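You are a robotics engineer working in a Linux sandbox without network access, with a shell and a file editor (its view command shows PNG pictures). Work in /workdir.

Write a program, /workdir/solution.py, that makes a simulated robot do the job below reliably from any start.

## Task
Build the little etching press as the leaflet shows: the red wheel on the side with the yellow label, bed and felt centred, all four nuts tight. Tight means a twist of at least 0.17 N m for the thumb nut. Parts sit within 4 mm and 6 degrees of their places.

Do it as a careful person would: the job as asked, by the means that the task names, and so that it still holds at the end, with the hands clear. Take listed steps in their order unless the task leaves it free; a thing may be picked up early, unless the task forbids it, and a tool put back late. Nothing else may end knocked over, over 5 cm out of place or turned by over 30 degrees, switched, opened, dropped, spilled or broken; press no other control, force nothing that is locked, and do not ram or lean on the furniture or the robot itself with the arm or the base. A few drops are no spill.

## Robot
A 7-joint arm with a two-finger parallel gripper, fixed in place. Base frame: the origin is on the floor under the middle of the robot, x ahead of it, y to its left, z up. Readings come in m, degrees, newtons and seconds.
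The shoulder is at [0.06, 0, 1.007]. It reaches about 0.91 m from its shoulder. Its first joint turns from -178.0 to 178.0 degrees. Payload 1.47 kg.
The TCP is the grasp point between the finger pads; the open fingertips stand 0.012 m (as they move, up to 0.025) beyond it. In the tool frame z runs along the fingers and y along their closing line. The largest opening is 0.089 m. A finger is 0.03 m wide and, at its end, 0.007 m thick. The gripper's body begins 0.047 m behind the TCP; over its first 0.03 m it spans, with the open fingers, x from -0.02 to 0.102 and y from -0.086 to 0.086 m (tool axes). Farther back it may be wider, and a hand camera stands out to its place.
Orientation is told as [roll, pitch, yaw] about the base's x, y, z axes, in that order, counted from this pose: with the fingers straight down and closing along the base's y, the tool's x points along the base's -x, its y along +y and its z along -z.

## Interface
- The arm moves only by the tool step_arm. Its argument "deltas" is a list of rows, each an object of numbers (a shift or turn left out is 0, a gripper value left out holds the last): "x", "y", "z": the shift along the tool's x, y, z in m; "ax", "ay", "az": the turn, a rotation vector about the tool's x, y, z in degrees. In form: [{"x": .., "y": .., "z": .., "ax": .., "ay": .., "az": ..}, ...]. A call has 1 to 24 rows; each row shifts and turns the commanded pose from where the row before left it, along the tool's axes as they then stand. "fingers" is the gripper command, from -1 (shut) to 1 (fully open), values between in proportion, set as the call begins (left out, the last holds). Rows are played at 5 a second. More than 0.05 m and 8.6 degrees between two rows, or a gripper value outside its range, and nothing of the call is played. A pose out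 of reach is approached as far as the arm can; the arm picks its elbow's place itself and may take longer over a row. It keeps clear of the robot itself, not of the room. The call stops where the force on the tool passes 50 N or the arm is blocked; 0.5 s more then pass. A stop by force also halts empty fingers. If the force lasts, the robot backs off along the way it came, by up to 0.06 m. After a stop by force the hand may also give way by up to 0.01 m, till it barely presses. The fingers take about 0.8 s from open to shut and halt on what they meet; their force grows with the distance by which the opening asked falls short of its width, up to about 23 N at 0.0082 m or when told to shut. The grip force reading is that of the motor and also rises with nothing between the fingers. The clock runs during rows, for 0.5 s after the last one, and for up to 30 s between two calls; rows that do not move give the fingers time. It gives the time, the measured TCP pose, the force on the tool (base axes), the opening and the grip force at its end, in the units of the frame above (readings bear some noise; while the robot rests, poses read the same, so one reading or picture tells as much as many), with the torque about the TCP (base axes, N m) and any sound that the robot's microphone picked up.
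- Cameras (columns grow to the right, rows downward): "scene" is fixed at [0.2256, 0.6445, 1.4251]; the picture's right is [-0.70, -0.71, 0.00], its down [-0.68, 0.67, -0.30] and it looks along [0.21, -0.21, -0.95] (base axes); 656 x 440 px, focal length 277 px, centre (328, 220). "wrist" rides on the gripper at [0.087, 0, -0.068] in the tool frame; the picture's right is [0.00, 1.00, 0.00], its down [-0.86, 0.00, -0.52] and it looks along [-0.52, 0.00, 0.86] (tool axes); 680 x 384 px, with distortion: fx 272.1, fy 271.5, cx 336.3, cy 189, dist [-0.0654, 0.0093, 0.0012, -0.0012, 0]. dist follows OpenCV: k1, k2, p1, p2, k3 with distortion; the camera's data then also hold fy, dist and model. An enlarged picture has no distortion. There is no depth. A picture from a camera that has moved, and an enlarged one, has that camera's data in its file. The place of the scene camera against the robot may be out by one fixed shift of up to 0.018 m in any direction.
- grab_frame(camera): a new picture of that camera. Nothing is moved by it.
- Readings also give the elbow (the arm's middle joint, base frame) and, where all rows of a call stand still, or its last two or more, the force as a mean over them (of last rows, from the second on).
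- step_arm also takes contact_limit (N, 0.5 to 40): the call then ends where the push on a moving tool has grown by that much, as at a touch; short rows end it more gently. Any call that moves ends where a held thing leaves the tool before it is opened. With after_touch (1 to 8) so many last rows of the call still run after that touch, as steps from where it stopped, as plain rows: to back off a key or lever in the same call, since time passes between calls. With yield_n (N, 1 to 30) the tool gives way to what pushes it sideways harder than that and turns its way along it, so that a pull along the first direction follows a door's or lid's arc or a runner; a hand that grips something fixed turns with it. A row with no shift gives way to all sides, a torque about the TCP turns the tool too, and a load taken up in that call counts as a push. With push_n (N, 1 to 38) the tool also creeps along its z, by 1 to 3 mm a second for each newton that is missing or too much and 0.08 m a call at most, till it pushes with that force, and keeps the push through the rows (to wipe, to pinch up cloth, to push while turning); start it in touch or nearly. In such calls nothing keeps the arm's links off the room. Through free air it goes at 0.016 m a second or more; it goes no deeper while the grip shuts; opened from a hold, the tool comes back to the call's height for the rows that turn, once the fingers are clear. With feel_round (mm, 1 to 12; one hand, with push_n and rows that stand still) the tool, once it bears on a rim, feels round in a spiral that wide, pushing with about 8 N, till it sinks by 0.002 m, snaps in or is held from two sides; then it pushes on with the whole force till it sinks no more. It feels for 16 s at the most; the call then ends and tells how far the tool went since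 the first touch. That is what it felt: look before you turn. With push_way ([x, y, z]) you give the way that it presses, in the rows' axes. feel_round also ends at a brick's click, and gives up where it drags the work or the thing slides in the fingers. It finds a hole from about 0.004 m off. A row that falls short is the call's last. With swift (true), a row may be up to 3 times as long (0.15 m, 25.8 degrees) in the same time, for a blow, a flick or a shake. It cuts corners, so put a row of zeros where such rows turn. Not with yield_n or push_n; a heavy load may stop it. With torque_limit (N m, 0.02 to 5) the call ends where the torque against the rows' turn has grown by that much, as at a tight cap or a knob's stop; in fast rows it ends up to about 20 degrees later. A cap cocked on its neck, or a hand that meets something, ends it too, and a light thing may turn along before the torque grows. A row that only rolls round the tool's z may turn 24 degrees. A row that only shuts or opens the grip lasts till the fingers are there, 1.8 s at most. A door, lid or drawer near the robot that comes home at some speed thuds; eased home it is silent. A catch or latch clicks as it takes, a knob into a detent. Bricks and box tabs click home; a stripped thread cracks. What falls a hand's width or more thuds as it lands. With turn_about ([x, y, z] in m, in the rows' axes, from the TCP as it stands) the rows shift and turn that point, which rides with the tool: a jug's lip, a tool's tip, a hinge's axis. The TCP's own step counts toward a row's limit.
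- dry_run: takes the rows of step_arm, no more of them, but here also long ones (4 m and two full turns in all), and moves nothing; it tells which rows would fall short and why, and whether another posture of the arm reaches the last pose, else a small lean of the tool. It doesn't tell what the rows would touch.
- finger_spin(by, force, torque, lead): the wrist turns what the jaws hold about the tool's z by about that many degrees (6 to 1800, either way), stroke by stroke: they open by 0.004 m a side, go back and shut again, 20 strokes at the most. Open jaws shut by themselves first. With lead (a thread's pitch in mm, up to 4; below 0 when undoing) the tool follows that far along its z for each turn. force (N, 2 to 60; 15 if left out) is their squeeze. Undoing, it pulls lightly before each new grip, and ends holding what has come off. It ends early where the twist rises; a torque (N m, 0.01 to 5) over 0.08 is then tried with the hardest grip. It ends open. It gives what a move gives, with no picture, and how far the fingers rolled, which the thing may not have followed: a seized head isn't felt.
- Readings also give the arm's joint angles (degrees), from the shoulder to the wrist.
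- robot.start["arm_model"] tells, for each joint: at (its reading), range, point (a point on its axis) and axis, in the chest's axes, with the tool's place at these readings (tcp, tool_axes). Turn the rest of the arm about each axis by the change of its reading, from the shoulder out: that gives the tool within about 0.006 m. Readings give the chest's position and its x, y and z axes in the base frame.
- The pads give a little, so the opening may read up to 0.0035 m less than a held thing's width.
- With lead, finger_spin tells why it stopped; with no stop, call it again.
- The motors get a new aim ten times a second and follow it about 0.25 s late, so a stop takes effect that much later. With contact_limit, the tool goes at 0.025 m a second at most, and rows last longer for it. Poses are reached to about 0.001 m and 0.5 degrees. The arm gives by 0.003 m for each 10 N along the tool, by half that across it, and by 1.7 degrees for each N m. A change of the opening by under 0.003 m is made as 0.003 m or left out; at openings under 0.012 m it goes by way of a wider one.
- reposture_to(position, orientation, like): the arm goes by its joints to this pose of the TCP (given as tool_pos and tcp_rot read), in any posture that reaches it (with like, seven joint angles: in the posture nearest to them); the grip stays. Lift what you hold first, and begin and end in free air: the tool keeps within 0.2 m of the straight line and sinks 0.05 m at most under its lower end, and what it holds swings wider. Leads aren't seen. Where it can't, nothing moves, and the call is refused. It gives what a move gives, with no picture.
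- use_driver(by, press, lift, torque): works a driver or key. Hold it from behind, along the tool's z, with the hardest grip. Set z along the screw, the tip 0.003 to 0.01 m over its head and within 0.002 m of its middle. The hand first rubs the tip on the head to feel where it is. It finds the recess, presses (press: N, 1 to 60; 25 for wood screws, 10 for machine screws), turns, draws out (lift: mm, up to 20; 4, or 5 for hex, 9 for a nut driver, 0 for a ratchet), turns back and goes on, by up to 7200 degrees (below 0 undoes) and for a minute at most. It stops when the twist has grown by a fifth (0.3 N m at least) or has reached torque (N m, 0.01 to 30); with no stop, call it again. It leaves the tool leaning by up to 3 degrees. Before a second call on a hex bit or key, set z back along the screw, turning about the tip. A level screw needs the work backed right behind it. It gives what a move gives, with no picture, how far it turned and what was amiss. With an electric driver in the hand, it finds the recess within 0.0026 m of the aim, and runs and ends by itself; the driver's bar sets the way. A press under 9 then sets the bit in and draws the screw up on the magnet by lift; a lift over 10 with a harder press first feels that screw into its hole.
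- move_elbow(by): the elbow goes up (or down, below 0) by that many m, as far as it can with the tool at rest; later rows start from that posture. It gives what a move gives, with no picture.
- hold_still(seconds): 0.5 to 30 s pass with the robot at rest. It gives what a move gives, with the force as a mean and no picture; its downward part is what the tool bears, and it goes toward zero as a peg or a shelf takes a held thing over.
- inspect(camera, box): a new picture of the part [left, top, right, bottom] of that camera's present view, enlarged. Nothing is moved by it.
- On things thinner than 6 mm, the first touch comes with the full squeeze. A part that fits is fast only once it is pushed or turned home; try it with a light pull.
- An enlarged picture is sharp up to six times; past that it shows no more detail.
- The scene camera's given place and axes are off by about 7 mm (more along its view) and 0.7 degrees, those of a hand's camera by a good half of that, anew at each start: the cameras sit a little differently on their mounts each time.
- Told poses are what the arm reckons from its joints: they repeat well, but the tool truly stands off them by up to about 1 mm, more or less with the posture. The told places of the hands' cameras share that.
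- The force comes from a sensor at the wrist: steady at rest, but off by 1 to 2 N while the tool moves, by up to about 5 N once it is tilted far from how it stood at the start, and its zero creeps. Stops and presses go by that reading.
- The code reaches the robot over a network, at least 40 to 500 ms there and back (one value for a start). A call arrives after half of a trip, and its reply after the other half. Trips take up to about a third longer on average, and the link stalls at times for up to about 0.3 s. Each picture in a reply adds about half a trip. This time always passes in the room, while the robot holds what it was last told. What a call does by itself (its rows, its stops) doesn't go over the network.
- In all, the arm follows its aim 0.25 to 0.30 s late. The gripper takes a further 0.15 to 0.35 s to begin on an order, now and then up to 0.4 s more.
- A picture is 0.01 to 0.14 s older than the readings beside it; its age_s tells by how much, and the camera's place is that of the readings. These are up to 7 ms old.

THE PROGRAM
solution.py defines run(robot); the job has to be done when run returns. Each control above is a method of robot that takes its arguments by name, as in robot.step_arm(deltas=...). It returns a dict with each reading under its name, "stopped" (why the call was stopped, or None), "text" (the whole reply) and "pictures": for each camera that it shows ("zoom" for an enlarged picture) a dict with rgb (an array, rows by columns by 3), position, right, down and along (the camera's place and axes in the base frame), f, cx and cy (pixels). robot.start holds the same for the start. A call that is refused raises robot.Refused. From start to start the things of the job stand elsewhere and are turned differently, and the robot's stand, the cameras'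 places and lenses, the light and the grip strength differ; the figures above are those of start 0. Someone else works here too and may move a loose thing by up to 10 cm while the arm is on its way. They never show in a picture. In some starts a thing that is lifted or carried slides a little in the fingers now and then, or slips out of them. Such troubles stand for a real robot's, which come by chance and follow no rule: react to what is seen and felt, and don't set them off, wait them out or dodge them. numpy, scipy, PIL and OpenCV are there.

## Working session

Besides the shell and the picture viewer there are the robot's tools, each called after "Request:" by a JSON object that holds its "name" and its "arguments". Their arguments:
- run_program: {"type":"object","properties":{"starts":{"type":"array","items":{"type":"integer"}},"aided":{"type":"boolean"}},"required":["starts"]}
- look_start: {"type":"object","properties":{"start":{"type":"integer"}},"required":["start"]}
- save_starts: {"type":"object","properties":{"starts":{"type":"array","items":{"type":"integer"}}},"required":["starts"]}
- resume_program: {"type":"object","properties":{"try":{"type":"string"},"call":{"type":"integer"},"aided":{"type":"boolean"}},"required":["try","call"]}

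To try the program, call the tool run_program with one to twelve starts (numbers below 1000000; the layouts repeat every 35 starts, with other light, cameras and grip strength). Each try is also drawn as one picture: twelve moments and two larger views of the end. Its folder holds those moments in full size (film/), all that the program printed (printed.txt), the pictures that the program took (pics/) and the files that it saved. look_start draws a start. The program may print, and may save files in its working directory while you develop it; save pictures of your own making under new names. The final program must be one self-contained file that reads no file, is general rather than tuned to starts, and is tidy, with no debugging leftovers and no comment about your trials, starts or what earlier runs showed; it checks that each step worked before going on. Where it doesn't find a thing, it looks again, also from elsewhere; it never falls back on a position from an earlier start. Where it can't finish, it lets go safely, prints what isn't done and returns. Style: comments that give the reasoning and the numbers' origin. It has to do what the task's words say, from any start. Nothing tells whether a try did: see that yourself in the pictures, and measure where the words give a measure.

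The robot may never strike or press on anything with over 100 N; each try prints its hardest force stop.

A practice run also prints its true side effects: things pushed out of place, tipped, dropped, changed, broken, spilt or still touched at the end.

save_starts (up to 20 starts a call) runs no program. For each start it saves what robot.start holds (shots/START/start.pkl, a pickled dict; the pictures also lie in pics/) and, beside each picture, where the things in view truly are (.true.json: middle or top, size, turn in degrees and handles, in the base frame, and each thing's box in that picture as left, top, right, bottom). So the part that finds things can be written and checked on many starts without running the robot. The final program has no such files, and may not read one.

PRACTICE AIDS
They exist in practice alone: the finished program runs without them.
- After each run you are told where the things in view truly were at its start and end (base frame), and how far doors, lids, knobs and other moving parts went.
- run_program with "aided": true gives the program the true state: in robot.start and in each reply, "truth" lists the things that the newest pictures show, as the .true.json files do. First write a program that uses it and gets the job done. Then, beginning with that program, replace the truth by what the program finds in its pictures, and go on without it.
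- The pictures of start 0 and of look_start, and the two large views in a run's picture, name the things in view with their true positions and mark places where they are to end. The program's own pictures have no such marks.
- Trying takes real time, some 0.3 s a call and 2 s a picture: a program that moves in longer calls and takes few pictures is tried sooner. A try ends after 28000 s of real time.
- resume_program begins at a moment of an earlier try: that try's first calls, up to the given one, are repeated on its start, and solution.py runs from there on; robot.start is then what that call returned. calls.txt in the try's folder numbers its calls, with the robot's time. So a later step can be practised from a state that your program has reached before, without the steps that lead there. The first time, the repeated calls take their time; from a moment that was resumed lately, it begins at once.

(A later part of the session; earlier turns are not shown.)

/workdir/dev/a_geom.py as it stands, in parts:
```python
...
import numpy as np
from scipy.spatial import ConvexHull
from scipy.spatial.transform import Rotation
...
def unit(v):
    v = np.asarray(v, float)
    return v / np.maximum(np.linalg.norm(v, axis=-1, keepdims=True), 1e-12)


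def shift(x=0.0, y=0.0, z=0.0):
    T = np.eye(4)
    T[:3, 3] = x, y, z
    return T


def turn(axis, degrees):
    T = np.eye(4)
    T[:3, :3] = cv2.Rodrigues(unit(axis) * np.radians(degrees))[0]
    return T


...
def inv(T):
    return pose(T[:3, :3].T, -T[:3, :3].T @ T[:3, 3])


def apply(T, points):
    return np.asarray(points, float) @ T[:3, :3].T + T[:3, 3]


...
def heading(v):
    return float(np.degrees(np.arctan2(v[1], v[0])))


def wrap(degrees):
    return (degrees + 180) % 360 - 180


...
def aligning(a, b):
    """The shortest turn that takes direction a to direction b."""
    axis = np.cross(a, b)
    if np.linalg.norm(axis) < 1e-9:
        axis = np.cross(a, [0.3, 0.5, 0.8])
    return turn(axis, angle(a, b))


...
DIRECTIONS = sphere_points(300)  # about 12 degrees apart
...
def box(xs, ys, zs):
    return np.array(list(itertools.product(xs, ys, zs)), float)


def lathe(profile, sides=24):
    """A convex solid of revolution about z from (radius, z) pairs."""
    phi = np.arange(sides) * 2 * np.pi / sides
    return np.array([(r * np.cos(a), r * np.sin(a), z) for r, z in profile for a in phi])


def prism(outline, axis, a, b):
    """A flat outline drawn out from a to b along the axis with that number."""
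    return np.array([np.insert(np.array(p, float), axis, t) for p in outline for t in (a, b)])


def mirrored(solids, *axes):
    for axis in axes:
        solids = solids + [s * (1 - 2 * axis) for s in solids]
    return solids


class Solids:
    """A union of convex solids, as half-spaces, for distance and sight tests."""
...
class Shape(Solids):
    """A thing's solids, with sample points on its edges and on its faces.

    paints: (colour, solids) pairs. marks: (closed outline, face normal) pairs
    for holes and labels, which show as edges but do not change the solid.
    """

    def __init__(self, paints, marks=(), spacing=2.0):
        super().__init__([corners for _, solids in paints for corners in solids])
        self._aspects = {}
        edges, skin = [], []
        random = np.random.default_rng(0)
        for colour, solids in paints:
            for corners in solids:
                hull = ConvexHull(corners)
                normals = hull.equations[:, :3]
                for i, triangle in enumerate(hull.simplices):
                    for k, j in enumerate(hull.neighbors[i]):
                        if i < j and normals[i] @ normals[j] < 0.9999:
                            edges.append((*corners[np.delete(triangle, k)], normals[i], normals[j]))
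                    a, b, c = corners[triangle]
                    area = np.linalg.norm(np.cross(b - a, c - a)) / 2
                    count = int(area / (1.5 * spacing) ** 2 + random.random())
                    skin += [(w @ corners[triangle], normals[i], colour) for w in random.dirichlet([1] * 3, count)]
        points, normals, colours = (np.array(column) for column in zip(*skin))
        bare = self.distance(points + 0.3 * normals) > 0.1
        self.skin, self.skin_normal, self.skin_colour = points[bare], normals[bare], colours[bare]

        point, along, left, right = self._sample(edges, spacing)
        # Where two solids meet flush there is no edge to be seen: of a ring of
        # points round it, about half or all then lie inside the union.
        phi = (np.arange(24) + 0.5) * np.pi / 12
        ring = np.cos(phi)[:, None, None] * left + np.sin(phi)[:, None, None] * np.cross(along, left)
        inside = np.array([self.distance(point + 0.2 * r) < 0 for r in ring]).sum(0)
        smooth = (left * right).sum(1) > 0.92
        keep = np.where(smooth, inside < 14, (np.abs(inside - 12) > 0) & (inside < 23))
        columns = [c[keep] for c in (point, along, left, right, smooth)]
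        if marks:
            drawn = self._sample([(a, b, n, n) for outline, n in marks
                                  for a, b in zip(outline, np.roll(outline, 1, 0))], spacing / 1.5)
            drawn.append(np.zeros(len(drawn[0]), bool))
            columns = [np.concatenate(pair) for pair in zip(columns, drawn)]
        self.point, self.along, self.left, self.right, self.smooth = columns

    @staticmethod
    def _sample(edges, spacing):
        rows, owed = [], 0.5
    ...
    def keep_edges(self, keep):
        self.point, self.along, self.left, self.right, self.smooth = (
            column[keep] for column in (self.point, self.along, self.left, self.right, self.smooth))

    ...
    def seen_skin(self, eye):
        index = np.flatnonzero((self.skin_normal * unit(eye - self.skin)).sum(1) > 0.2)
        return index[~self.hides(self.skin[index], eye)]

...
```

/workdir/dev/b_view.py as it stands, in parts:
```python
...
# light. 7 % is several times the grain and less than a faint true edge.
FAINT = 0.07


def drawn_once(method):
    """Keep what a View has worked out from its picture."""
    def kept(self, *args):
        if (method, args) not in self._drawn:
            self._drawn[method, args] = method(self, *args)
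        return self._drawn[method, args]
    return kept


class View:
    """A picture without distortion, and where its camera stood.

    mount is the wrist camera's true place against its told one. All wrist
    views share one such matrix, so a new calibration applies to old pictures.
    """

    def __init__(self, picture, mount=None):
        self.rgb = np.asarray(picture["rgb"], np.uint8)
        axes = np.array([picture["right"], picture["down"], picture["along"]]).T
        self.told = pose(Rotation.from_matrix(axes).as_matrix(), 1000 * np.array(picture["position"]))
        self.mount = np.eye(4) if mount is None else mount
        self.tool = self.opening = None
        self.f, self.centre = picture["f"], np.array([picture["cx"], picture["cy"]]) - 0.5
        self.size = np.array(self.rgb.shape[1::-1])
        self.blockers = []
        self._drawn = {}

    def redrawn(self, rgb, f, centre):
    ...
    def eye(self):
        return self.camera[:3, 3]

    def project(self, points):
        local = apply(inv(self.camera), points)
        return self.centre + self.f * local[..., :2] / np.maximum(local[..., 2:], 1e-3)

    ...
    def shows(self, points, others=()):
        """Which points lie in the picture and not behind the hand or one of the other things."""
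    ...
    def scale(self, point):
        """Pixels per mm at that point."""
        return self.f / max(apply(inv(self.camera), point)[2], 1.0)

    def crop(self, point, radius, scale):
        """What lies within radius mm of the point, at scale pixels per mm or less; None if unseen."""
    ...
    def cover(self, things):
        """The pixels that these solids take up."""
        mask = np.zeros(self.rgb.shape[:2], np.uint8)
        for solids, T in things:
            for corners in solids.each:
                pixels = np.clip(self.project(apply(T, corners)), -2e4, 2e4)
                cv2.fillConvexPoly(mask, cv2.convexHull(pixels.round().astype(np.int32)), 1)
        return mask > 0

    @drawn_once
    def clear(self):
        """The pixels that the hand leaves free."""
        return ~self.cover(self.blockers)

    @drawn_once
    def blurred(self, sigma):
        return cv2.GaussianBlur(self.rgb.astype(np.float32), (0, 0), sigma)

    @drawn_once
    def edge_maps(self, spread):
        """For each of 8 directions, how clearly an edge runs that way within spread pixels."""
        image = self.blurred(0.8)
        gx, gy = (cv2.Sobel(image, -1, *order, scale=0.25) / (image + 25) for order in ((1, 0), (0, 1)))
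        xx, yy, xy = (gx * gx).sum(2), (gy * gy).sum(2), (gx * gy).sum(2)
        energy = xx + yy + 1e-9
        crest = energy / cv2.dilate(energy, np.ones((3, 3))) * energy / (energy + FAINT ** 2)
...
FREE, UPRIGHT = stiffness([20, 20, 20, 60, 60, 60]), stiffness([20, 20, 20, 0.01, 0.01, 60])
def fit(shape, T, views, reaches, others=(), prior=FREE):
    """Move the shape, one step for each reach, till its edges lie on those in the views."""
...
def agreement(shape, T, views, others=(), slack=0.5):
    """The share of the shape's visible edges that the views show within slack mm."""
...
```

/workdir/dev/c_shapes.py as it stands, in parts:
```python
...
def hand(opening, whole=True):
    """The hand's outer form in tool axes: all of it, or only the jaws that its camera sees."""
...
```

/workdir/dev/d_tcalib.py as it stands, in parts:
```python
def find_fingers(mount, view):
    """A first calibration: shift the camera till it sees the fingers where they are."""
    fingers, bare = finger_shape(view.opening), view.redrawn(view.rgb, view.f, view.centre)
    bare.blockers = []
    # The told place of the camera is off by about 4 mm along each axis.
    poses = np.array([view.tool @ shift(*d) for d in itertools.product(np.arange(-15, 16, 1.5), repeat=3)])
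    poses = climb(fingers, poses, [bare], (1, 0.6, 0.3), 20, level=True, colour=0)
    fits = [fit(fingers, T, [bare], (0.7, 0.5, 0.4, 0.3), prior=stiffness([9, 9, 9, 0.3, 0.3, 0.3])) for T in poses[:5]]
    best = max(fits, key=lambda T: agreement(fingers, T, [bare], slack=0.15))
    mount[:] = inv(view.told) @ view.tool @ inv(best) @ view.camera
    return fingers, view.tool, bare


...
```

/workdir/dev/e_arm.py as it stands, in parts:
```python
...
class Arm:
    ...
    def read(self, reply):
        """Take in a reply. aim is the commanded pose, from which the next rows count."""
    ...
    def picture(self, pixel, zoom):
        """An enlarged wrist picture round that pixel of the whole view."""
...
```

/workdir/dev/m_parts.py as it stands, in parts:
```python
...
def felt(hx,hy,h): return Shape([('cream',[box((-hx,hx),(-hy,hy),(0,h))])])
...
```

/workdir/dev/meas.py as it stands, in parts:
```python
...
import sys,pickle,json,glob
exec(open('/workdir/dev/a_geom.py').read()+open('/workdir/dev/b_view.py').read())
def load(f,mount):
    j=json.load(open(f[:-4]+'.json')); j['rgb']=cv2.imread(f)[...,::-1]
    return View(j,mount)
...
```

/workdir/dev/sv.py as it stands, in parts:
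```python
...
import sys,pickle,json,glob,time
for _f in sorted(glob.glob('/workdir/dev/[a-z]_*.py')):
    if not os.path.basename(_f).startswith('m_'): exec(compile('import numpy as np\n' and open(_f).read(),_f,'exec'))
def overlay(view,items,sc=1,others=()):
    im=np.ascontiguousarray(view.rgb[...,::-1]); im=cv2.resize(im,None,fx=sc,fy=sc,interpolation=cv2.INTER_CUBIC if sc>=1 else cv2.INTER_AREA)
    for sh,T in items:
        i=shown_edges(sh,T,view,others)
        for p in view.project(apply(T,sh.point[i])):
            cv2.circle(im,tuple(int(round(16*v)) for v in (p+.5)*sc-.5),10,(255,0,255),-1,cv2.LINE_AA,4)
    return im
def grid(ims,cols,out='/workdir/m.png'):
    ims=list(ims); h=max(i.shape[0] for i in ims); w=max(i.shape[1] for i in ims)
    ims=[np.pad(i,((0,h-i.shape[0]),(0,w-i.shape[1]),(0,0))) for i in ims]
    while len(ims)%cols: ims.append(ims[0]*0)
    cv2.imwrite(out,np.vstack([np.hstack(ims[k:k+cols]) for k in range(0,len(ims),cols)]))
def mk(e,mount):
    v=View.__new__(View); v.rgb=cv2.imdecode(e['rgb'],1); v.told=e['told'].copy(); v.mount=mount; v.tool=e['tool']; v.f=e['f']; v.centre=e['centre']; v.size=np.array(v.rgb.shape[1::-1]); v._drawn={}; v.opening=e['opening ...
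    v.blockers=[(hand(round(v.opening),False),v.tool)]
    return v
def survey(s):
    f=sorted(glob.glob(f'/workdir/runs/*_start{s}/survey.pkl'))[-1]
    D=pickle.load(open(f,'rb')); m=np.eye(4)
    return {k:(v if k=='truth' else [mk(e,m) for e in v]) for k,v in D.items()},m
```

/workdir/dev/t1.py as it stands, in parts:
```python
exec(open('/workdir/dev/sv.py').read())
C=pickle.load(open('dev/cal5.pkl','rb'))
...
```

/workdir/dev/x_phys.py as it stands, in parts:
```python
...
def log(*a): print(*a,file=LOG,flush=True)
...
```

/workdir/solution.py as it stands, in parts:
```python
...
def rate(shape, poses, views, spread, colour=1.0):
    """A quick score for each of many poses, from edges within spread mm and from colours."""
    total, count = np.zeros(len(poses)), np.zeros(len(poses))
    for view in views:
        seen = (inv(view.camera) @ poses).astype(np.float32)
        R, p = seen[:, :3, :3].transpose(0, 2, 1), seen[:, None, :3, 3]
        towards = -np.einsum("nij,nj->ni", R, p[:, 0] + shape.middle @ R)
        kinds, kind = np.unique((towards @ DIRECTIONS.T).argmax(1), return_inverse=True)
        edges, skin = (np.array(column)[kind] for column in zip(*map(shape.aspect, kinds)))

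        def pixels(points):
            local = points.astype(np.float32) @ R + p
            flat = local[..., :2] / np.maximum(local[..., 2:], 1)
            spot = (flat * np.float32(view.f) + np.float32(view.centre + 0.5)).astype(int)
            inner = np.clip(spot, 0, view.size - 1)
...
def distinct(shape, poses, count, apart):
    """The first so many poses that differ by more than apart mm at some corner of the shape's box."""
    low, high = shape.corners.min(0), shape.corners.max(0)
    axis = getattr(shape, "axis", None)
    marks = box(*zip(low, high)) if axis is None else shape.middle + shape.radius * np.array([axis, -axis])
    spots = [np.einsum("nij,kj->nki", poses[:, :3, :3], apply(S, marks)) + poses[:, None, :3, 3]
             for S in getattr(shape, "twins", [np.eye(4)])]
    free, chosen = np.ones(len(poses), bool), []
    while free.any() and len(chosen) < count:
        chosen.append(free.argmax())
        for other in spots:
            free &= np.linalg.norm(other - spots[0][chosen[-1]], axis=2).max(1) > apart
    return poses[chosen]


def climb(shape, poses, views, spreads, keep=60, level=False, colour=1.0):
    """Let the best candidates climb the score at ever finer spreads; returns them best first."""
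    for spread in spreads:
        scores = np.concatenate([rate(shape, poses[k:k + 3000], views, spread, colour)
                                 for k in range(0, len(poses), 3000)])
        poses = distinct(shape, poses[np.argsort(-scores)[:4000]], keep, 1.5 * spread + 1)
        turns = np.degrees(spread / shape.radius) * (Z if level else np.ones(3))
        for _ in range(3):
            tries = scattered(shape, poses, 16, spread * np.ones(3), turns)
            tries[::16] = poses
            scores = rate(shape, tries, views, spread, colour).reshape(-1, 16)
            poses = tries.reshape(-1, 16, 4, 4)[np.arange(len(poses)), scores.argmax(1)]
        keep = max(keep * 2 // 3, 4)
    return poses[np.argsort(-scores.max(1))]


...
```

```bash
cd /workdir && python3 - <<'EOF'
import re
p='dev/b_view.py'; s=open(p).read()
s=s.replace('''FAINT = 0.07

''','''FAINT = 0.07

# Ranges of log brightness, log(red / green) and log(green / blue), each counted
# from the bench's wood, which cancels the light and the camera's colour cast.
PAINTS = {
    "green": [(-9, 0.2), (-9, -0.26), (-0.35, 0.25)],
    "black": [(-9, -0.15), (-0.32, 0.08), (-0.5, -0.13)],
    "steel": [(-0.7, 9), (-0.32, -0.02), (-0.5, -0.17)],
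    "paper": [(-0.5, 9), (-0.3, -0.04), (-0.42, -0.12)],
    "cream": [(0.05, 9), (-0.26, -0.05), (-0.25, -0.07)],
    "board": [(-1.2, 0.3), (-0.08, 0.2), (-0.08, 0.25)],
    "brass": [(-9, 9), (-0.3, 0.45), (0.2, 9)],
    "yellow": [(-1, 9), (-0.15, 0.12), (0.22, 9)],
    "blue": [(-9, 9), (-9, -0.05), (-9, -0.5)],
    "red": [(-9, 9), (0.35, 9), (-0.4, 0.25)],
}


def tones(rgb):
    logs = np.log(rgb.astype(np.float32) + 4)
    return logs @ np.float32([[1 / 3, 1, 0], [1 / 3, -1, 1], [1 / 3, 0, -1]])


def wood_tone(rgb, guess):
    """The typical tone of a picture's wood, or the guess where it shows too little of it."""
    values = tones(rgb[::4, ::4]).reshape(-1, 3)
    wood = (np.abs(values - guess) < (0.6, 0.13, 0.15)).all(1)
    return np.median(values[wood], 0) if wood.mean() > 0.1 else np.array(guess)

''')
s=s.replace('''    mount is the wrist camera's true place against its told one. All wrist
    views share one such matrix, so a new calibration applies to old pictures.
    """

    def __init__(self, picture, mount=None):
        self.rgb = np.asarray(picture["rgb"], np.uint8)
''','''    mount is the wrist camera's true place against its told one. All views
    share one such matrix, so a new calibration applies to old pictures.
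    """

    def __init__(self, picture, mount, wood):
        self.rgb = np.asarray(picture["rgb"], np.uint8)
        # The exposure changes from picture to picture, the colour cast does not.
        self.wood = np.float32([wood_tone(self.rgb, wood)[0], *wood[1:]])
''')
s=s.replace("self.mount = np.eye(4) if mount is None else mount","self.mount = mount")
s=s.replace('''    @drawn_once
    def edge_maps''','''    @drawn_once
    def paint(self, name):
        """From -1 to 1: how well each pixel fits that paint."""
        low, high = np.float32(PAINTS[name]).T
        tone = tones(self.blurred(0.8)) - self.wood
        return np.clip((np.minimum(tone - low, high - tone) / np.float32([0.15, 0.04, 0.04])).min(2), -1, 1)

    @drawn_once
    def edge_maps''')
open(p,'w').write(s)
p='dev/sv.py'; s=open(p).read()
s=s.replace("def mk(e,mount):","def mk(e,mount,wood=None):").replace("    v.blockers=[(hand(round(v.opening),False),v.tool)]","    v.blockers=[(hand(round(v.opening),False),v.tool)]\n    if wood is not None: v.wood=np.float32([wood_tone(v.rgb,wood)[0],*wood[1:]])")
s=s.replace("    return {k:(v if k=='truth' else [mk(e,m) for","    w=wood_tone(mk(D['over'][0],m).rgb,(4.8,.28,.42))\n    return {k:(v if k=='truth' else [mk(e,m,w) for")
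s=s.replace("'/workdir/dev/[a-z]_*.py'","'/workdir/dev/[a-l]_*.py'")
open(p,'w').write(s)
EOF
cat > dev/t3.py <<'EOF'
exec(open('/workdir/dev/sv.py').read())
COL={'green':(0,200,0),'black':(60,0,60),'steel':(170,170,170),'cream':(200,255,255),'board':(30,70,110),'brass':(0,220,255),'blue':(255,60,0),'red':(0,0,255)}
ims=[]
for s,k in ((10,0),(3,2),(9,2),(2,0),(5,0),(1,2)):
    D,m=survey(s)
    v=D['pano'][k]; print(s,v.wood,D['over'][0].wood)
    im=np.zeros_like(v.rgb)
    for n in ('board','steel','black','cream','green','brass','blue','red'): im[v.paint(n)>0]=COL[n]
    ims.append(cv2.resize(im[:,300:1700],None,fx=.5,fy=.5,interpolation=cv2.INTER_AREA))
grid(ims,2)
EOF
python3 dev/t3.py
```

```text
10 [5.030144   0.24171972 0.425668  ] [4.714962   0.24171972 0.425668  ]
3 [4.7590756  0.25722265 0.36497402] [4.865355   0.25722265 0.36497402]
9 [4.5259776  0.28071356 0.47505808] [4.573622   0.28071356 0.47505808]
2 [4.8107643 0.3143921 0.4700036] [4.77141   0.3143921 0.4700036]
5 [4.741441   0.25975323 0.4389131 ] [4.655439   0.25975323 0.4389131 ]
1 [4.885879   0.29450798 0.3724041 ] [4.8926215  0.29450798 0.3724041 ]
```

View /workdir/m.png

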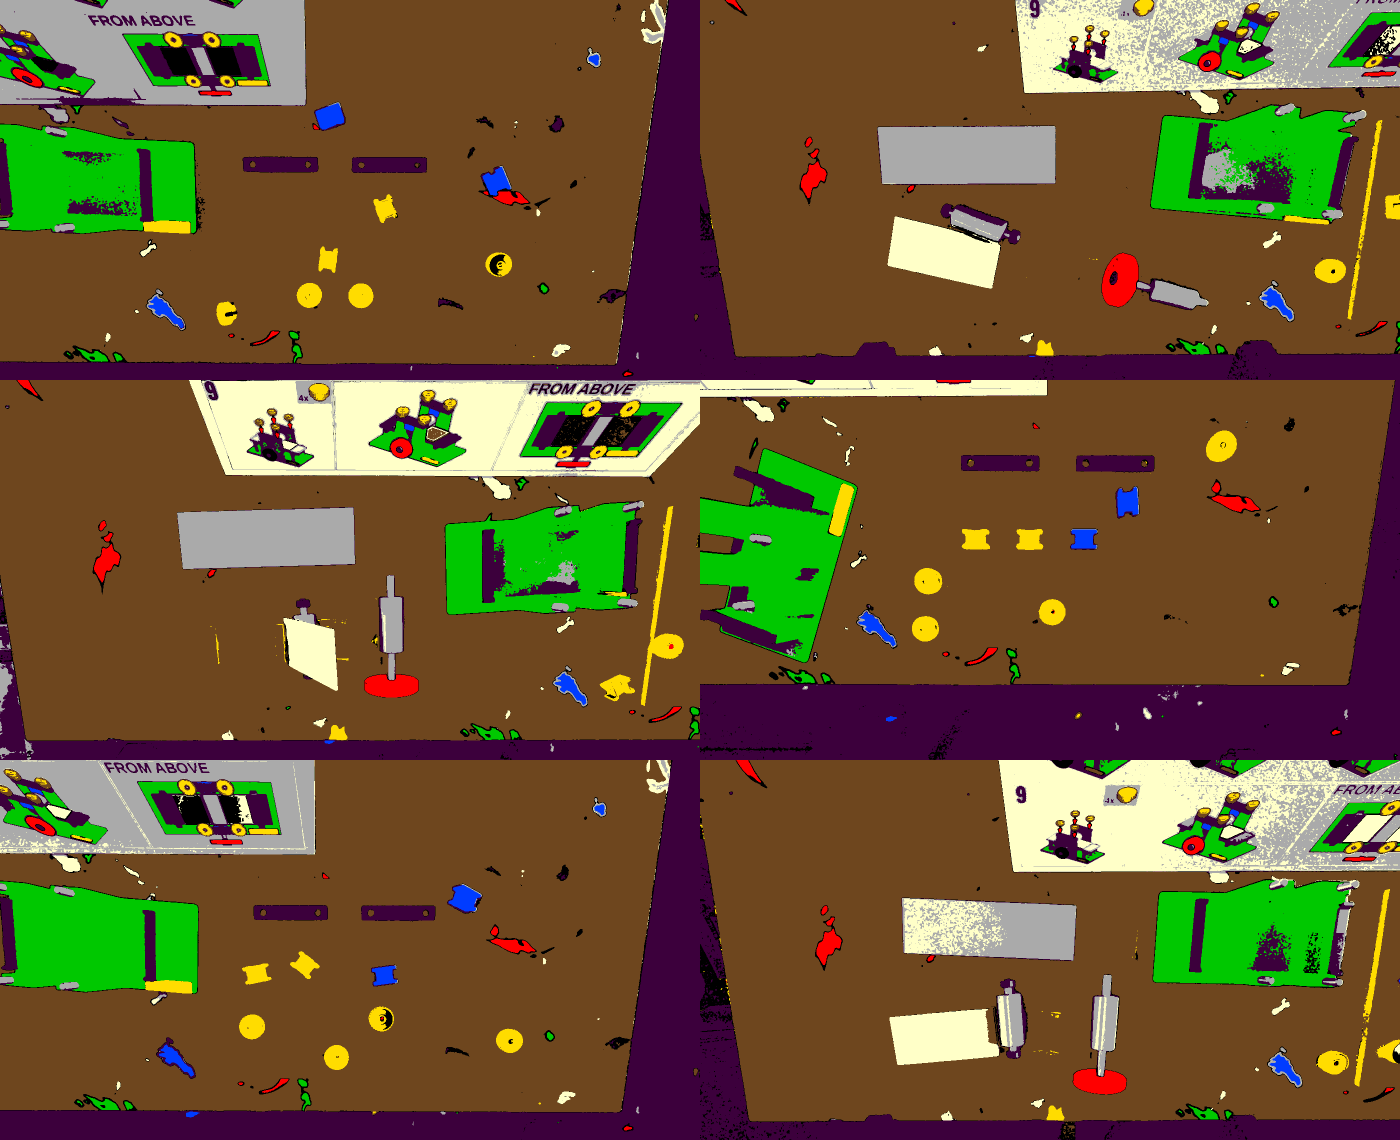

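```bash
cd /workdir && python3 - <<'EOF'
p='dev/a_geom.py'; s=open(p).read()
s=s.replace('''    paints: (colour, solids) pairs. marks: (closed outline, face normal) pairs
    for holes and labels, which show as edges but do not change the solid.
    """

    def __init__(self, paints, marks=(), spacing=2.0):
        super().__init__([corners for _, solids in paints for corners in solids])
        self._aspects = {}
        edges, skin = [], []
        random = np.random.default_rng(0)
        for colour, solids in paints:
''','''    paints: (colour, solids) pairs, the most telling colour first.
    marks: (closed outline, face normal) pairs for holes, which show as edges
    but do not change the solid.
    flips: the axes about which half a turn leaves the thing as it was.
    axis: its axis, if it is round.
    rests: the directions that point down when it lies at rest, the usual one first.
    """

    def __init__(self, name, paints, marks=(), spacing=2.0, flips=(), axis=None, rests=(-Z,)):
        super().__init__([corners for _, solids in paints for corners in solids])
        self.name, self.axis, self.rests = name, axis, unit(rests)
        self.paints = tuple(colour for colour, _ in paints)
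        self.twins = [np.eye(4)] + [shift(*self.middle) @ turn(a, 180) @ shift(*-self.middle) for a in flips]
        self._aspects = {}
        edges, skin = [], []
        random = np.random.default_rng(0)
        for colour, (_, solids) in enumerate(paints):
''')
s=s.replace("self.skin, self.skin_normal, self.skin_colour = points[bare], normals[bare], colours[bare]","self.skin, self.skin_normal, self.skin_paint = points[bare], normals[bare], colours[bare]")
s=s.replace('''        self.point, self.along, self.left, self.right, self.smooth = columns

''','''        self.point, self.along, self.left, self.right, self.smooth = columns
        self.cloud = np.vstack([self.skin, self.point])

''')
open(p,'w').write(s)
EOF
cat > dev/c_shapes.py <<'EOF'


# ---------------------------------------------------------------------------
# The kit. All sizes were measured by fitting these shapes to close pictures.
# Standing parts have their origin in the middle of their underside, rollers
# in the middle of their barrel.
# ---------------------------------------------------------------------------
CHEEK_Y, STUD_X = 37.0, 27.0  # middle of a cheek, and of a stud
SLOT_Z, REST_Z, POST_Z, STUD_Z = 21.5, 46.5, 93.0, 109.0  # slot floor, bed rests, cheek tops, stud tips
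BOARD_Z, RISER_Z = 8.0, 17.0


def frame_shape():
    """The bed runs along x, and the yellow label lies on the side of -y."""
    post = prism([(8.45, 9.6), (36, 9.6), (36, POST_Z), (10.3, POST_Z), (8.45, 89.7)], 1, 32.05, 41.95)
    sill = box((-8.45, 8.45), (32.05, 41.95), (9.6, SLOT_Z))
    rest = box((61.2, 70.8), (-32.8, 32.8), (9.6, REST_Z - 5))
    pad = box((61.2, 70.8), (-32.8, 32.8), (REST_Z - 5, REST_Z))
    lip = prism([(27.5, REST_Z), (32.8, REST_Z), (32.8, 50.9), (29.8, 50.9)], 0, 61.2, 70.8)
    stud = lathe([(3, POST_Z), (3, STUD_Z - 2), (2, STUD_Z)], 18) + (STUD_X, CHEEK_Y, 0)
    base = box((-94.4, 94.4), (-45.4, 45.4), (3.2, 9.6))
    label = box((42.9, 91.2), (-45.1, -34), (9.5, 9.95))
    return Shape("frame", [("green", [base] + mirrored([post], X, Y) + mirrored([sill], Y) + mirrored([rest], X)),
                           ("black", mirrored([pad], X) + mirrored([lip], X, Y)),
                           ("steel", mirrored([stud], X, Y)), ("yellow", [label])], spacing=3)


def slider_shape(name, colour, notched):
    """A body that fits the slot, between two flanges that are chamfered underneath."""
    top = 8 if notched else 16
    flange = prism([(6.6, 0), (8.5, 0), (8.5, top), (5.5, top), (5.5, 1.9)], 0, -12, 12)
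    solids = mirrored([flange], Y) + [box((-8, 8), (-5.5, 5.5), (0, top))]
    if notched:
        ear = prism([(4.3, 8), (12, 8), (12, 16), (7.2, 16), (4.3, 12.4)], 1, 5.5, 8.5)
        wall = prism([(4.3, 8), (8, 8), (8, 16), (7.2, 16), (4.3, 12.4)], 1, -5.5, 5.5)
        solids += mirrored([ear], X, Y) + mirrored([wall], X)
    return Shape(name, [(colour, solids)], spacing=1, flips=[Z], rests=(-Z, X, -X, Y, -Y, Z))


def drum(radius, a, b, chamfer=1.2, sides=24):
    """A cylinder along y from a to b."""
    profile = [(radius - chamfer, a), (radius, a + chamfer), (radius, b - chamfer), (radius - chamfer, b)]
    return lathe(profile, sides)[:, [0, 2, 1]]


def hole(radius, x, z):
    return lathe([(radius, z)]) + (x, 0, 0), Z if z else -Z


def slab_shape(name, colour, length, width, height, marks=(), spacing=3):
    slab = box((-length / 2, length / 2), (-width / 2, width / 2), (0, height))
    return Shape(name, [(colour, [slab])], marks, spacing, flips=(X, Y, Z), rests=(-Z, Z))


def roller_board_shape():
    """The board with two V cradles for each roller and two risers each for bed and felt."""
    solids = [box((-120, 120), (-105, 105), (0, BOARD_Z))]
    for x, middle, top in ((32, -35, 24), (88, -15, 32)):
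        half = prism([(0, BOARD_Z), (14, BOARD_Z), (14, top), (12, top), (0, top - 9)], 1, 17, 23)
        solids += [s + (x, middle, 0) for s in mirrored([half], X, Y)]
    for x, y, reach in ((-60, -35, 35), (-30, 69.5, 55)):
        solids += [s + (x, y, 0) for s in mirrored([box((reach - 4, reach + 4), (-20, 20), (BOARD_Z, RISER_Z))], X)]
    return Shape("roller board", [("board", solids)], spacing=3)


def fittings_board_shape():
    """The board with two risers for each yoke bar."""
    risers = [box((x - 3, x + 3), (65, 75), (BOARD_Z, RISER_Z)) for x in (39, 67)]
    board = box((-110, 110), (-105, 105), (0, BOARD_Z))
    return Shape("fittings board", [("board", [board] + mirrored(risers, X))], spacing=3)


def rounded(half, low, high, radius):
    """The outline of a plate with round corners."""
    return [(side * (half - radius + radius * np.cos(a)), z)
            for side in (-1, 1) for a in np.radians([0, 30, 60, 90])
            for z in (high - radius + radius * np.sin(a), low + radius - radius * np.sin(a))]


FRAME = frame_shape()
BEARING = slider_shape("bearing", "brass", True)
BLOCK = slider_shape("pressure block", "blue", False)
BARREL = drum(13, -27.2, 27.2, sides=36)
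DRIVE = Shape("drive roller", [("red", [drum(27, -66.2, -56.2, sides=48)]),
                               ("steel", [BARREL, drum(3.7, -56.2, 46.7, 0.5)]),
                               ("black", [drum(7.4, -69.2, -66.2, 0.5)])], spacing=1.5, axis=Y)
ROLLER = Shape("top roller", [("steel", [BARREL, drum(3.7, -42, 42, 0.5)]),
                              ("black", mirrored([drum(7.8, 33.1, 41.1)], Y))], spacing=1.5, flips=[Z], axis=Y)
BED = slab_shape("bed", "steel", 170, 54, 6)
FELT = slab_shape("felt", "cream", 110, 52, 2.8, spacing=2.5)
YOKE = slab_shape("yoke bar", "black", 72, 14, 7.8, [hole(3.7, x, z) for x in (-27.2, 27.2) for z in (0, 7.8)], 1.5)
NUT = Shape("thumb nut", [("brass", [lathe([(12.5, 6), (12.5, 14), (11.55, 15)], 36), lathe([(8.1, 0), (8.1, 6)])])],
            [hole(4.35, 0, 15), hole(4.35, 0, 0)], 1, axis=Z, rests=(-Z, X, Z))
ROLLER_BOARD, FITTINGS_BOARD = roller_board_shape(), fittings_board_shape()
# The leaflet's panel leans back from its foot, which is taken as the origin.
LEAFLET = Shape("leaflet", [("paper", [prism([(0, 0), (3, 0), (155, 264), (152, 264)], 0, -212, 212)])], spacing=6)


def fingertip(opening):
    """How far the fingertips stand beyond the TCP. Each finger swings on a 55 mm link."""
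    return np.sqrt(55 ** 2 - (opening / 2 - 8.9) ** 2) - 29.6


def finger_shape(opening):
    """Both fingers in tool axes, exactly enough to calibrate the camera on: a pad on a plate."""
    pad = prism(rounded(14.6, -35, -1.5, 2.6), 1, 0.05, 2.15)
    plate = prism(rounded(15.8, -36, 0, 3.85), 1, 2.15, 7.1)
    solids = mirrored([s + (0, opening / 2, fingertip(opening)) for s in (pad, plate)], Y)
    shape = Shape("fingers", [("black", solids)], spacing=1)
    shape.keep_edges(shape.point[:, 2] > fingertip(opening) - 28)  # farther back the links join in
    return shape


@functools.lru_cache(None)
def hand(opening, whole=True):
    """The hand's outer form in tool axes: all of it, or only the jaws that its camera sees."""
    y, z = opening / 2, fingertip(opening)
    pad = box((-14.6, 14.6), (y, y + 3), (z - 36, z - 1.5))
    plate = prism([(-15.8, z - 36), (-15.8, z - 2.3), (-13.5, z), (13.5, z), (15.8, z - 2.3), (15.8, z - 36)],
                  1, y + 2.15, y + 7.1)
    back = prism([(y + 5, z - 8), (y + 7.1, z - 8), (y + 14.2, z - 12), (y + 20, z - 44), (y + 5, z - 44)], 0, -8, 8)
    link = prism([(y + 3, z - 36), (y + 20, z - 36), (y + 42, z - 46), (y + 42, z - 66), (50, -77), (0, -47)],
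                 0, -20, 20)
    palm = box((-20, 20), (-52, 52), (-77, -47))
    body = np.vstack([box((-20, 20), (-52, 52), (-77,)), box((-42, 42), (-55, 55), (-110, -160))])
    wrist = lathe([(50, -160), (65, -200), (65, -310)], 12)
    camera = box((68, 103), (-22, 22), (-90, -50))
    strut = np.vstack([box((68, 103), (-12, 12), (-90, -70)), box((20,), (-12, 12), (-150, -90))])
    return Solids(mirrored([pad, plate, back, link], Y) + ([palm, body, wrist, camera, strut] if whole else []))
EOF
cat > dev/d_search.py <<'EOF'


# ---------------------------------------------------------------------------
# Searching for a shape's pose among many candidates
# ---------------------------------------------------------------------------
RANDOM = np.random.default_rng(1)
# The ways in which a candidate may move: shifts along, and turns about, x, y and z.
ANY, LEVEL, PINCHED = np.ones(6), np.array([1, 1, 1, 0, 0, 1]), np.array([1, 0, 1, 0, 1, 0])


def rate(shape, poses, views, spread, colour=True):
    """A quick score for each of many poses, from edges within spread mm and from colours."""
    total, count = np.zeros(len(poses)), np.zeros(len(poses))
    for view in views:
        seen = (inv(view.camera) @ poses).astype(np.float32)
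        R, p = np.ascontiguousarray(seen[:, :3, :3].transpose(0, 2, 1)), seen[:, None, :3, 3]
        towards = -np.einsum("nij,nj->ni", R, p[:, 0] + shape.middle @ R)
        kinds, kind = np.unique((towards @ DIRECTIONS.T).argmax(1), return_inverse=True)
        edges, skin = (np.array(column)[kind] for column in zip(*map(shape.aspect, kinds)))

        def pixels(points):
            local = points @ R + p
            flat = local[..., :2] / np.maximum(local[..., 2:], 1)
            spot = (flat * np.float32(view.f) + np.float32(view.centre + 0.5)).astype(np.int32)
            column, row = (np.clip(spot[..., k], 0, view.size[k] - 1) for k in (0, 1))
            return flat, row, column, (column == spot[..., 0]) & (row == spot[..., 1]) & view.clear()[row, column]

        flat, row, column, shown = pixels(np.float32(shape.point)[edges])
        along = np.float32(shape.along)[edges] @ R
        along = along[..., :2] - flat * along[..., 2:]
        way = np.round(np.arctan2(along[..., 1], along[..., 0]) * 8 / np.pi).astype(int) % 8
        maps = view.edge_maps(int(spread * view.scale(poses[0, :3, 3]) + 0.5))
        total += (maps[way, row, column] * shown).mean(1)
        count += shown.mean(1)
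        if colour:
            _, row, column, shown = pixels(np.float32(shape.skin)[skin])
            total += 0.4 * (view.paints(shape.paints)[shape.skin_paint[skin], row, column] * shown).mean(1)
    return total / (count + 0.3)


def scattered(shape, poses, count, mm, degrees, ways=ANY, axes=np.eye(3)):
    """count copies of each pose, shifted and turned about its middle at random."""
    poses = np.repeat(poses, count, 0)
    steps = RANDOM.choice([0.4, 1], (len(poses), 1)) * RANDOM.normal(0, ways * np.repeat([mm, degrees], 3), (len(poses), 6))
    middles = poses[:, :3, :3] @ shape.middle + poses[:, :3, 3] + steps[:, :3] @ axes[:3, :3].T
    poses[:, :3, :3] = Rotation.from_rotvec(steps[:, 3:] @ axes[:3, :3].T, degrees=True).as_matrix() @ poses[:, :3, :3]
    poses[:, :3, 3] = middles - poses[:, :3, :3] @ shape.middle
    return poses


def distinct(shape, poses, count, apart):
    """The first so many poses that differ by more than apart mm at some corner of the shape's box."""
    marks = box(*zip(shape.corners.min(0), shape.corners.max(0)))
    if shape.axis is not None:
        marks = shape.middle + shape.radius * np.array([shape.axis, -shape.axis])
    spots = [np.einsum("nij,kj->nki", poses[:, :3, :3], apply(S, marks)) + poses[:, None, :3, 3] for S in shape.twins]
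    free, chosen = np.ones(len(poses), bool), []
    while free.any() and len(chosen) < count:
        chosen.append(free.argmax())
        for other in spots:
            free &= np.linalg.norm(other - spots[0][chosen[-1]], axis=2).max(1) > apart
    return poses[chosen]


def climb(shape, poses, views, spreads, keep=60, ways=ANY, axes=np.eye(3), colour=True):
    """Let the best candidates climb the score at ever finer spreads; returns them best first."""
    for spread in spreads:
        scores = np.concatenate([rate(shape, poses[k:k + 1000], views, spread, colour)
                                 for k in range(0, len(poses), 1000)])
        poses = distinct(shape, poses[np.argsort(-scores)[:3000]], keep, 1.5 * spread + 1)
        for _ in range(3):
            tries = scattered(shape, poses, 16, spread, np.degrees(spread / shape.radius), ways, axes)
            tries[::16] = poses
            scores = rate(shape, tries, views, spread, colour).reshape(-1, 16)
            poses = tries.reshape(-1, 16, 4, 4)[np.arange(len(poses)), scores.argmax(1)]
        keep = max(keep * 2 // 3, 4)
    return distinct(shape, poses[np.argsort(-scores.max(1))], keep, 1.5 * spread + 1)


def match(shape, T, views, others=(), slack=0.5):
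    """How well the views bear out that pose: 1 if all edges and all colours are as they should be."""
    right = count = 0
    for view in views:
        index = shape.seen_skin(apply(inv(T), view.eye))
        index = index[view.shows(apply(T, shape.skin[index]), others)]
        column, row = view.project(apply(T, shape.skin[index])).round().astype(int).T
        right += (view.paints(shape.paints)[shape.skin_paint[index], row, column] + 1).sum() / 2
        count += len(index)
    # Gloss and reflections spoil some of the colour, so it counts for less than the edges.
    return agreement(shape, T, views, others, slack) * np.sqrt(right / (count + 5))


def telling_patch(shape):
    """The middle and the rms radius of the shape's most telling paint."""
    points = shape.skin[shape.skin_paint == 0]
    return points.mean(0), np.sqrt(points.var(0).sum())


def blobs(shape, views, spots, known, count):
    """The spots at which the views agree best on a patch of the shape's paint and size.

    Known things of that paint, and the leaflet with its drawings of all parts, are left out.
    """
    paint, size = shape.paints[0], telling_patch(shape)[1]
    total, seen = np.zeros(len(spots)), np.full(len(spots), 0.5)
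    for view in views:
        explained = view.cover([(s, T) for s, T in known if paint in s.paints or s is LEAFLET])
        mask = (view.paints((paint,))[0] > 0) & view.clear() & ~explained
        ratio = min(1.0, 4 / (size * view.scale(spots.mean(0))))
        small = cv2.resize(np.float32(mask), None, fx=ratio, fy=ratio, interpolation=cv2.INTER_AREA)
        # Taking off the surroundings keeps wide areas of that colour, such as the floor, from counting.
        patch = cv2.GaussianBlur(small, (0, 0), 2.4) - 0.8 * cv2.GaussianBlur(small, (0, 0), 6)
        pixels = view.project(spots)
        index = np.flatnonzero(((pixels > 0) & (pixels < view.size - 1)).all(1))
        column, row = pixels[index].T
        shown = view.clear()[row.astype(int), column.astype(int)]
        total[index] += shown * map_coordinates(patch, (np.array([row, column]) + 0.5) * ratio - 0.5, order=1)
        seen[index] += shown
    # A single view leaves the height open; low is then likelier than high.
    scores, found = total / seen - 5e-4 * (spots[:, 2] - spots[:, 2].min()), []
    while len(found) < count and scores.max() > 0.04:
        found.append(spots[scores.argmax()])
        scores[np.linalg.norm((spots - found[-1]) * (1, 1, 0.5), axis=1) < 1.3 * size] = 0
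    return found


def locate(shape, views, spot, others=(), guess=None, level=False, count=8000):
    """The best match and pose for a shape whose telling patch lies about that spot.

    Half of the candidates lie as the thing rests, the others any way up.
    """
    centre, size = telling_patch(shape)
    views = [view for view in (view.crop(spot, 2 * shape.radius + 8, 150 / shape.radius + 1) for view in views) if view]
    if not views:
        return 0.0, guess
    rests = np.array([aligning(down, -Z)[:3, :3] for down in shape.rests[:1 if level else None]])
    R = Rotation.from_rotvec(np.outer(RANDOM.uniform(0, 2 * np.pi, count), Z)).as_matrix() @ RANDOM.choice(rests, count)
    if not level:
        R[::2] = Rotation.random(count // 2, RANDOM).as_matrix()
    poses = np.tile(np.eye(4), (count, 1, 1))
    poses[:, :3, :3], poses[:, :3, 3] = R, spot - R @ centre
    ways, prior = (LEVEL, UPRIGHT) if level else (ANY, FREE)
    poses = scattered(shape, poses, 1, 0.25 * size, 4, ways)
    fine = max(0.4, 0.8 / max(view.scale(spot) for view in views))
    spreads = np.geomspace(max(0.12 * size + 0.5, 2 * fine), fine, 3 + (size > 20))
    starts = [*climb(shape, poses, views, spreads, ways=ways)[:5], *([] if guess is None else [guess])]
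    fits = [fit(shape, T, views, fine * np.array([4, 3, 2, 1.5, 1.2, 1]), others, prior) for T in starts]
    return max(((match(shape, T, views, others, fine), T) for T in fits), key=lambda found: found[0])
EOF
python3 - <<'EOF'
p='/workdir/dev/b_view.py'; s=open(p).read()
s=s.replace('''    def paint(self, name):
        """From -1 to 1: how well each pixel fits that paint."""
        low, high = np.float32(PAINTS[name]).T
        tone = tones(self.blurred(0.8)) - self.wood
        return np.clip((np.minimum(tone - low, high - tone) / np.float32([0.15, 0.04, 0.04])).min(2), -1, 1)
''','''    def paints(self, names):
        """For each of these paints, how well each pixel fits it, from -1 to 1."""
        tone, softness = tones(self.blurred(0.8)) - self.wood, np.float32([0.15, 0.04, 0.04])
        return np.clip([(np.minimum(tone - low, high - tone) / softness).min(2)
                        for low, high in (np.float32(PAINTS[name]).T for name in names)], -1, 1)
''')
open(p,'w').write(s)
p='/workdir/dev/a_geom.py'; s=open(p).read()
s=s.replace("from scipy.spatial import ConvexHull","from scipy.ndimage import map_coordinates\nfrom scipy.spatial import ConvexHull")
open(p,'w').write(s)
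p='/workdir/dev/d_tcalib.py'; s=open(p).read()
s=s.replace("20, level=True, colour=0)","20, LEVEL, colour=False)")
open(p,'w').write(s)
EOF
cat > dev/t4.py <<'EOF'
exec(open('/workdir/dev/sv.py').read())
np.set_printoptions(suppress=True,precision=2,linewidth=200)
C=pickle.load(open('dev/cal5.pkl','rb')); P=pickle.load(open('dev/poses.pkl','rb'))
def lattice(xs,ys,zs): return np.stack(np.meshgrid(xs,ys,zs,indexing='ij'),-1).reshape(-1,3)
for s in C:
    D,m=survey(s); F=C[s][0]; V=D['over'][:1]
    t0=time.time()
    spots=lattice(np.arange(-400,900,10.),np.arange(-300,900,10.),[740+35.])
    r=np.linalg.norm(spots[:,:2]-(60,0),axis=1); spots=spots[(r>250)&(r<850)]
    out=[]
    for b in blobs(FRAME,V,spots,[],3):
        sc,T=locate(FRAME,V,b,level=True,count=3000)
        out.append('%.2f %s %.0f'%(sc,(T[:3,3]-F[:3,3]).round(),wrap(heading(T[:3,0])-heading(F[:3,0]))))
    print(s,out,round(time.time()-t0,1))
EOF
python3 dev/t4.py
```

```text
0 ['0.54 [ 0. -5. -0.] 180', '0.31 [-16.  -6.  20.] -176', '0.57 [-0. -5. -0.] -0'] 1.6
1 ['0.60 [ 2. -1. -2.] 0', '0.57 [ 2. -1. -2.] -180', '0.60 [ 2. -1. -2.] 0'] 1.3
2 ['0.46 [-2.  4. 15.] 1', '0.42 [-4.  5. 10.] -179', '0.21 [44. 20. 19.] 0'] 1.3
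3 ['0.39 [7. 2. 3.] -180', '0.39 [7. 2. 3.] -180', '0.19 [-10.  25. -20.] -1'] 1.2
4 ['0.55 [-8. -3. -9.] -180', '0.37 [  7. -24.  15.] -1', '0.57 [-7. -5. -8.] 0'] 1.3
5 ['0.59 [ 2. -7.  1.] -0', '0.58 [ 2. -7.  2.] 180', '0.59 [ 2. -7.  1.] -0'] 1.2
6 ['0.57 [-5. -5.  1.] 0', '0.57 [-6. -5.  1.] 0', '0.53 [-5. -7.  2.] -180'] 1.3
7 ['0.42 [-1. -2. -4.] 0', '0.42 [-1. -2. -4.] 0', '0.23 [-7.  4. 24.] -177'] 1.1
8 ['0.63 [ 6.  0. 10.] 0', '0.26 [23.  2. 36.] -11', '0.10 [ 74. 397.  -2.] -78'] 1.2
9 ['0.61 [-7.  1.  7.] 0', '0.61 [-7.  0.  8.] 0', '0.50 [-9.  5. -7.] -0'] 1.2
10 ['0.63 [-5. -6.  6.] -0', '0.19 [331. 145.  26.] -21', '0.63 [-5. -6.  6.] -0'] 1.3
13 ['0.48 [-1. -1.  1.] -180', '0.50 [-1. -1.  1.] 0', '0.23 [-19.  15.   7.] -180'] 1.2
```

```bash
cd /workdir && cat > dev/t4.py <<'EOF'
exec(open('/workdir/dev/sv.py').read())
np.set_printoptions(suppress=True,precision=2,linewidth=200)
C=pickle.load(open('dev/cal5.pkl','rb')); P=pickle.load(open('dev/poses.pkl','rb'))
def lattice(xs,ys,zs): return np.stack(np.meshgrid(xs,ys,zs,indexing='ij'),-1).reshape(-1,3)
ims=[]
for s in C:
    D,m=survey(s); F=C[s][0]; m[:]=C[s][1]; V=D['over']
    t0=time.time()
    spots=F[:3,3]+lattice(np.arange(-450,451,15.),np.arange(-450,451,15.),[132.])
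    out=[]; best=(0,None)
    for b in blobs(LEAFLET,V,spots,[],2):
        sc,T=locate(LEAFLET,V,b,[(FRAME,F)],level=True,count=6000)
        out.append('%.2f %s %.1f'%(sc,(T[:3,3]-F[:3,3]).round(),heading(T[:3,0])))
        if sc>best[0]: best=sc,T
    print(s,out,round(time.time()-t0,1),[t['yaw'] for t in D['truth'] if t['name']=='yoke bar'])
    ims.append(overlay(V[1],[(LEAFLET,best[1])],.6))
grid(ims,3)
EOF
python3 dev/t4.py
```

```text
0 ['0.63 [94. 71. -2.] -45.0', '0.51 [ 355.   93. -104.] -46.1'] 1.9 [-45.0, -45.0]
1 ['0.46 [153.  93.  -9.] -44.2', '0.47 [36. 77. 21.] -44.5'] 2.0 [-45.0, -45.0]
2 ['0.48 [275.  60. -92.] -44.7', '0.63 [141.  70.   1.] -44.7'] 2.2 [-45.0, -45.0]
3 ['0.79 [43. 68.  1.] -44.1', '0.27 [322. 171. -55.] -177.5'] 1.8 [-45.0, -45.0]
4 ['0.34 [344. 158. -37.] 54.1', '0.58 [74. 48.  1.] -44.7'] 1.7 [-45.0, -45.0]
5 ['0.65 [68. 56.  1.] -45.2', '0.22 [304. 185.   1.] -163.6'] 1.7 [-45.0, -45.0]
6 ['0.71 [ 429. -155.   54.] -44.9', '0.20 [-160. -477.   58.] -44.9'] 2.9 [-45.0, -45.0]
7 ['0.73 [13. 85.  2.] -45.1', '0.22 [166. 310.  -7.] 111.1'] 2.1 [-45.0, -45.0]
8 ['0.76 [123.  77.   0.] -44.9', '0.65 [-369.  181.    0.] 135.0'] 1.7 [-45.0, -45.0]
9 ['0.65 [-16. 136.   1.] -45.4', '0.18 [482. 108. -57.] 142.7'] 2.0 [-45.0, -45.0]
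10 ['0.49 [89. -2. 22.] -89.5', '0.31 [-233.  415.  -72.] 89.9'] 1.9 [-90.0, -90.0]
13 ['0.25 [447.  10. -39.] 15.9', '0.46 [ 34.  89. -27.] -45.4'] 2.3 [-45.0, -45.0]
```

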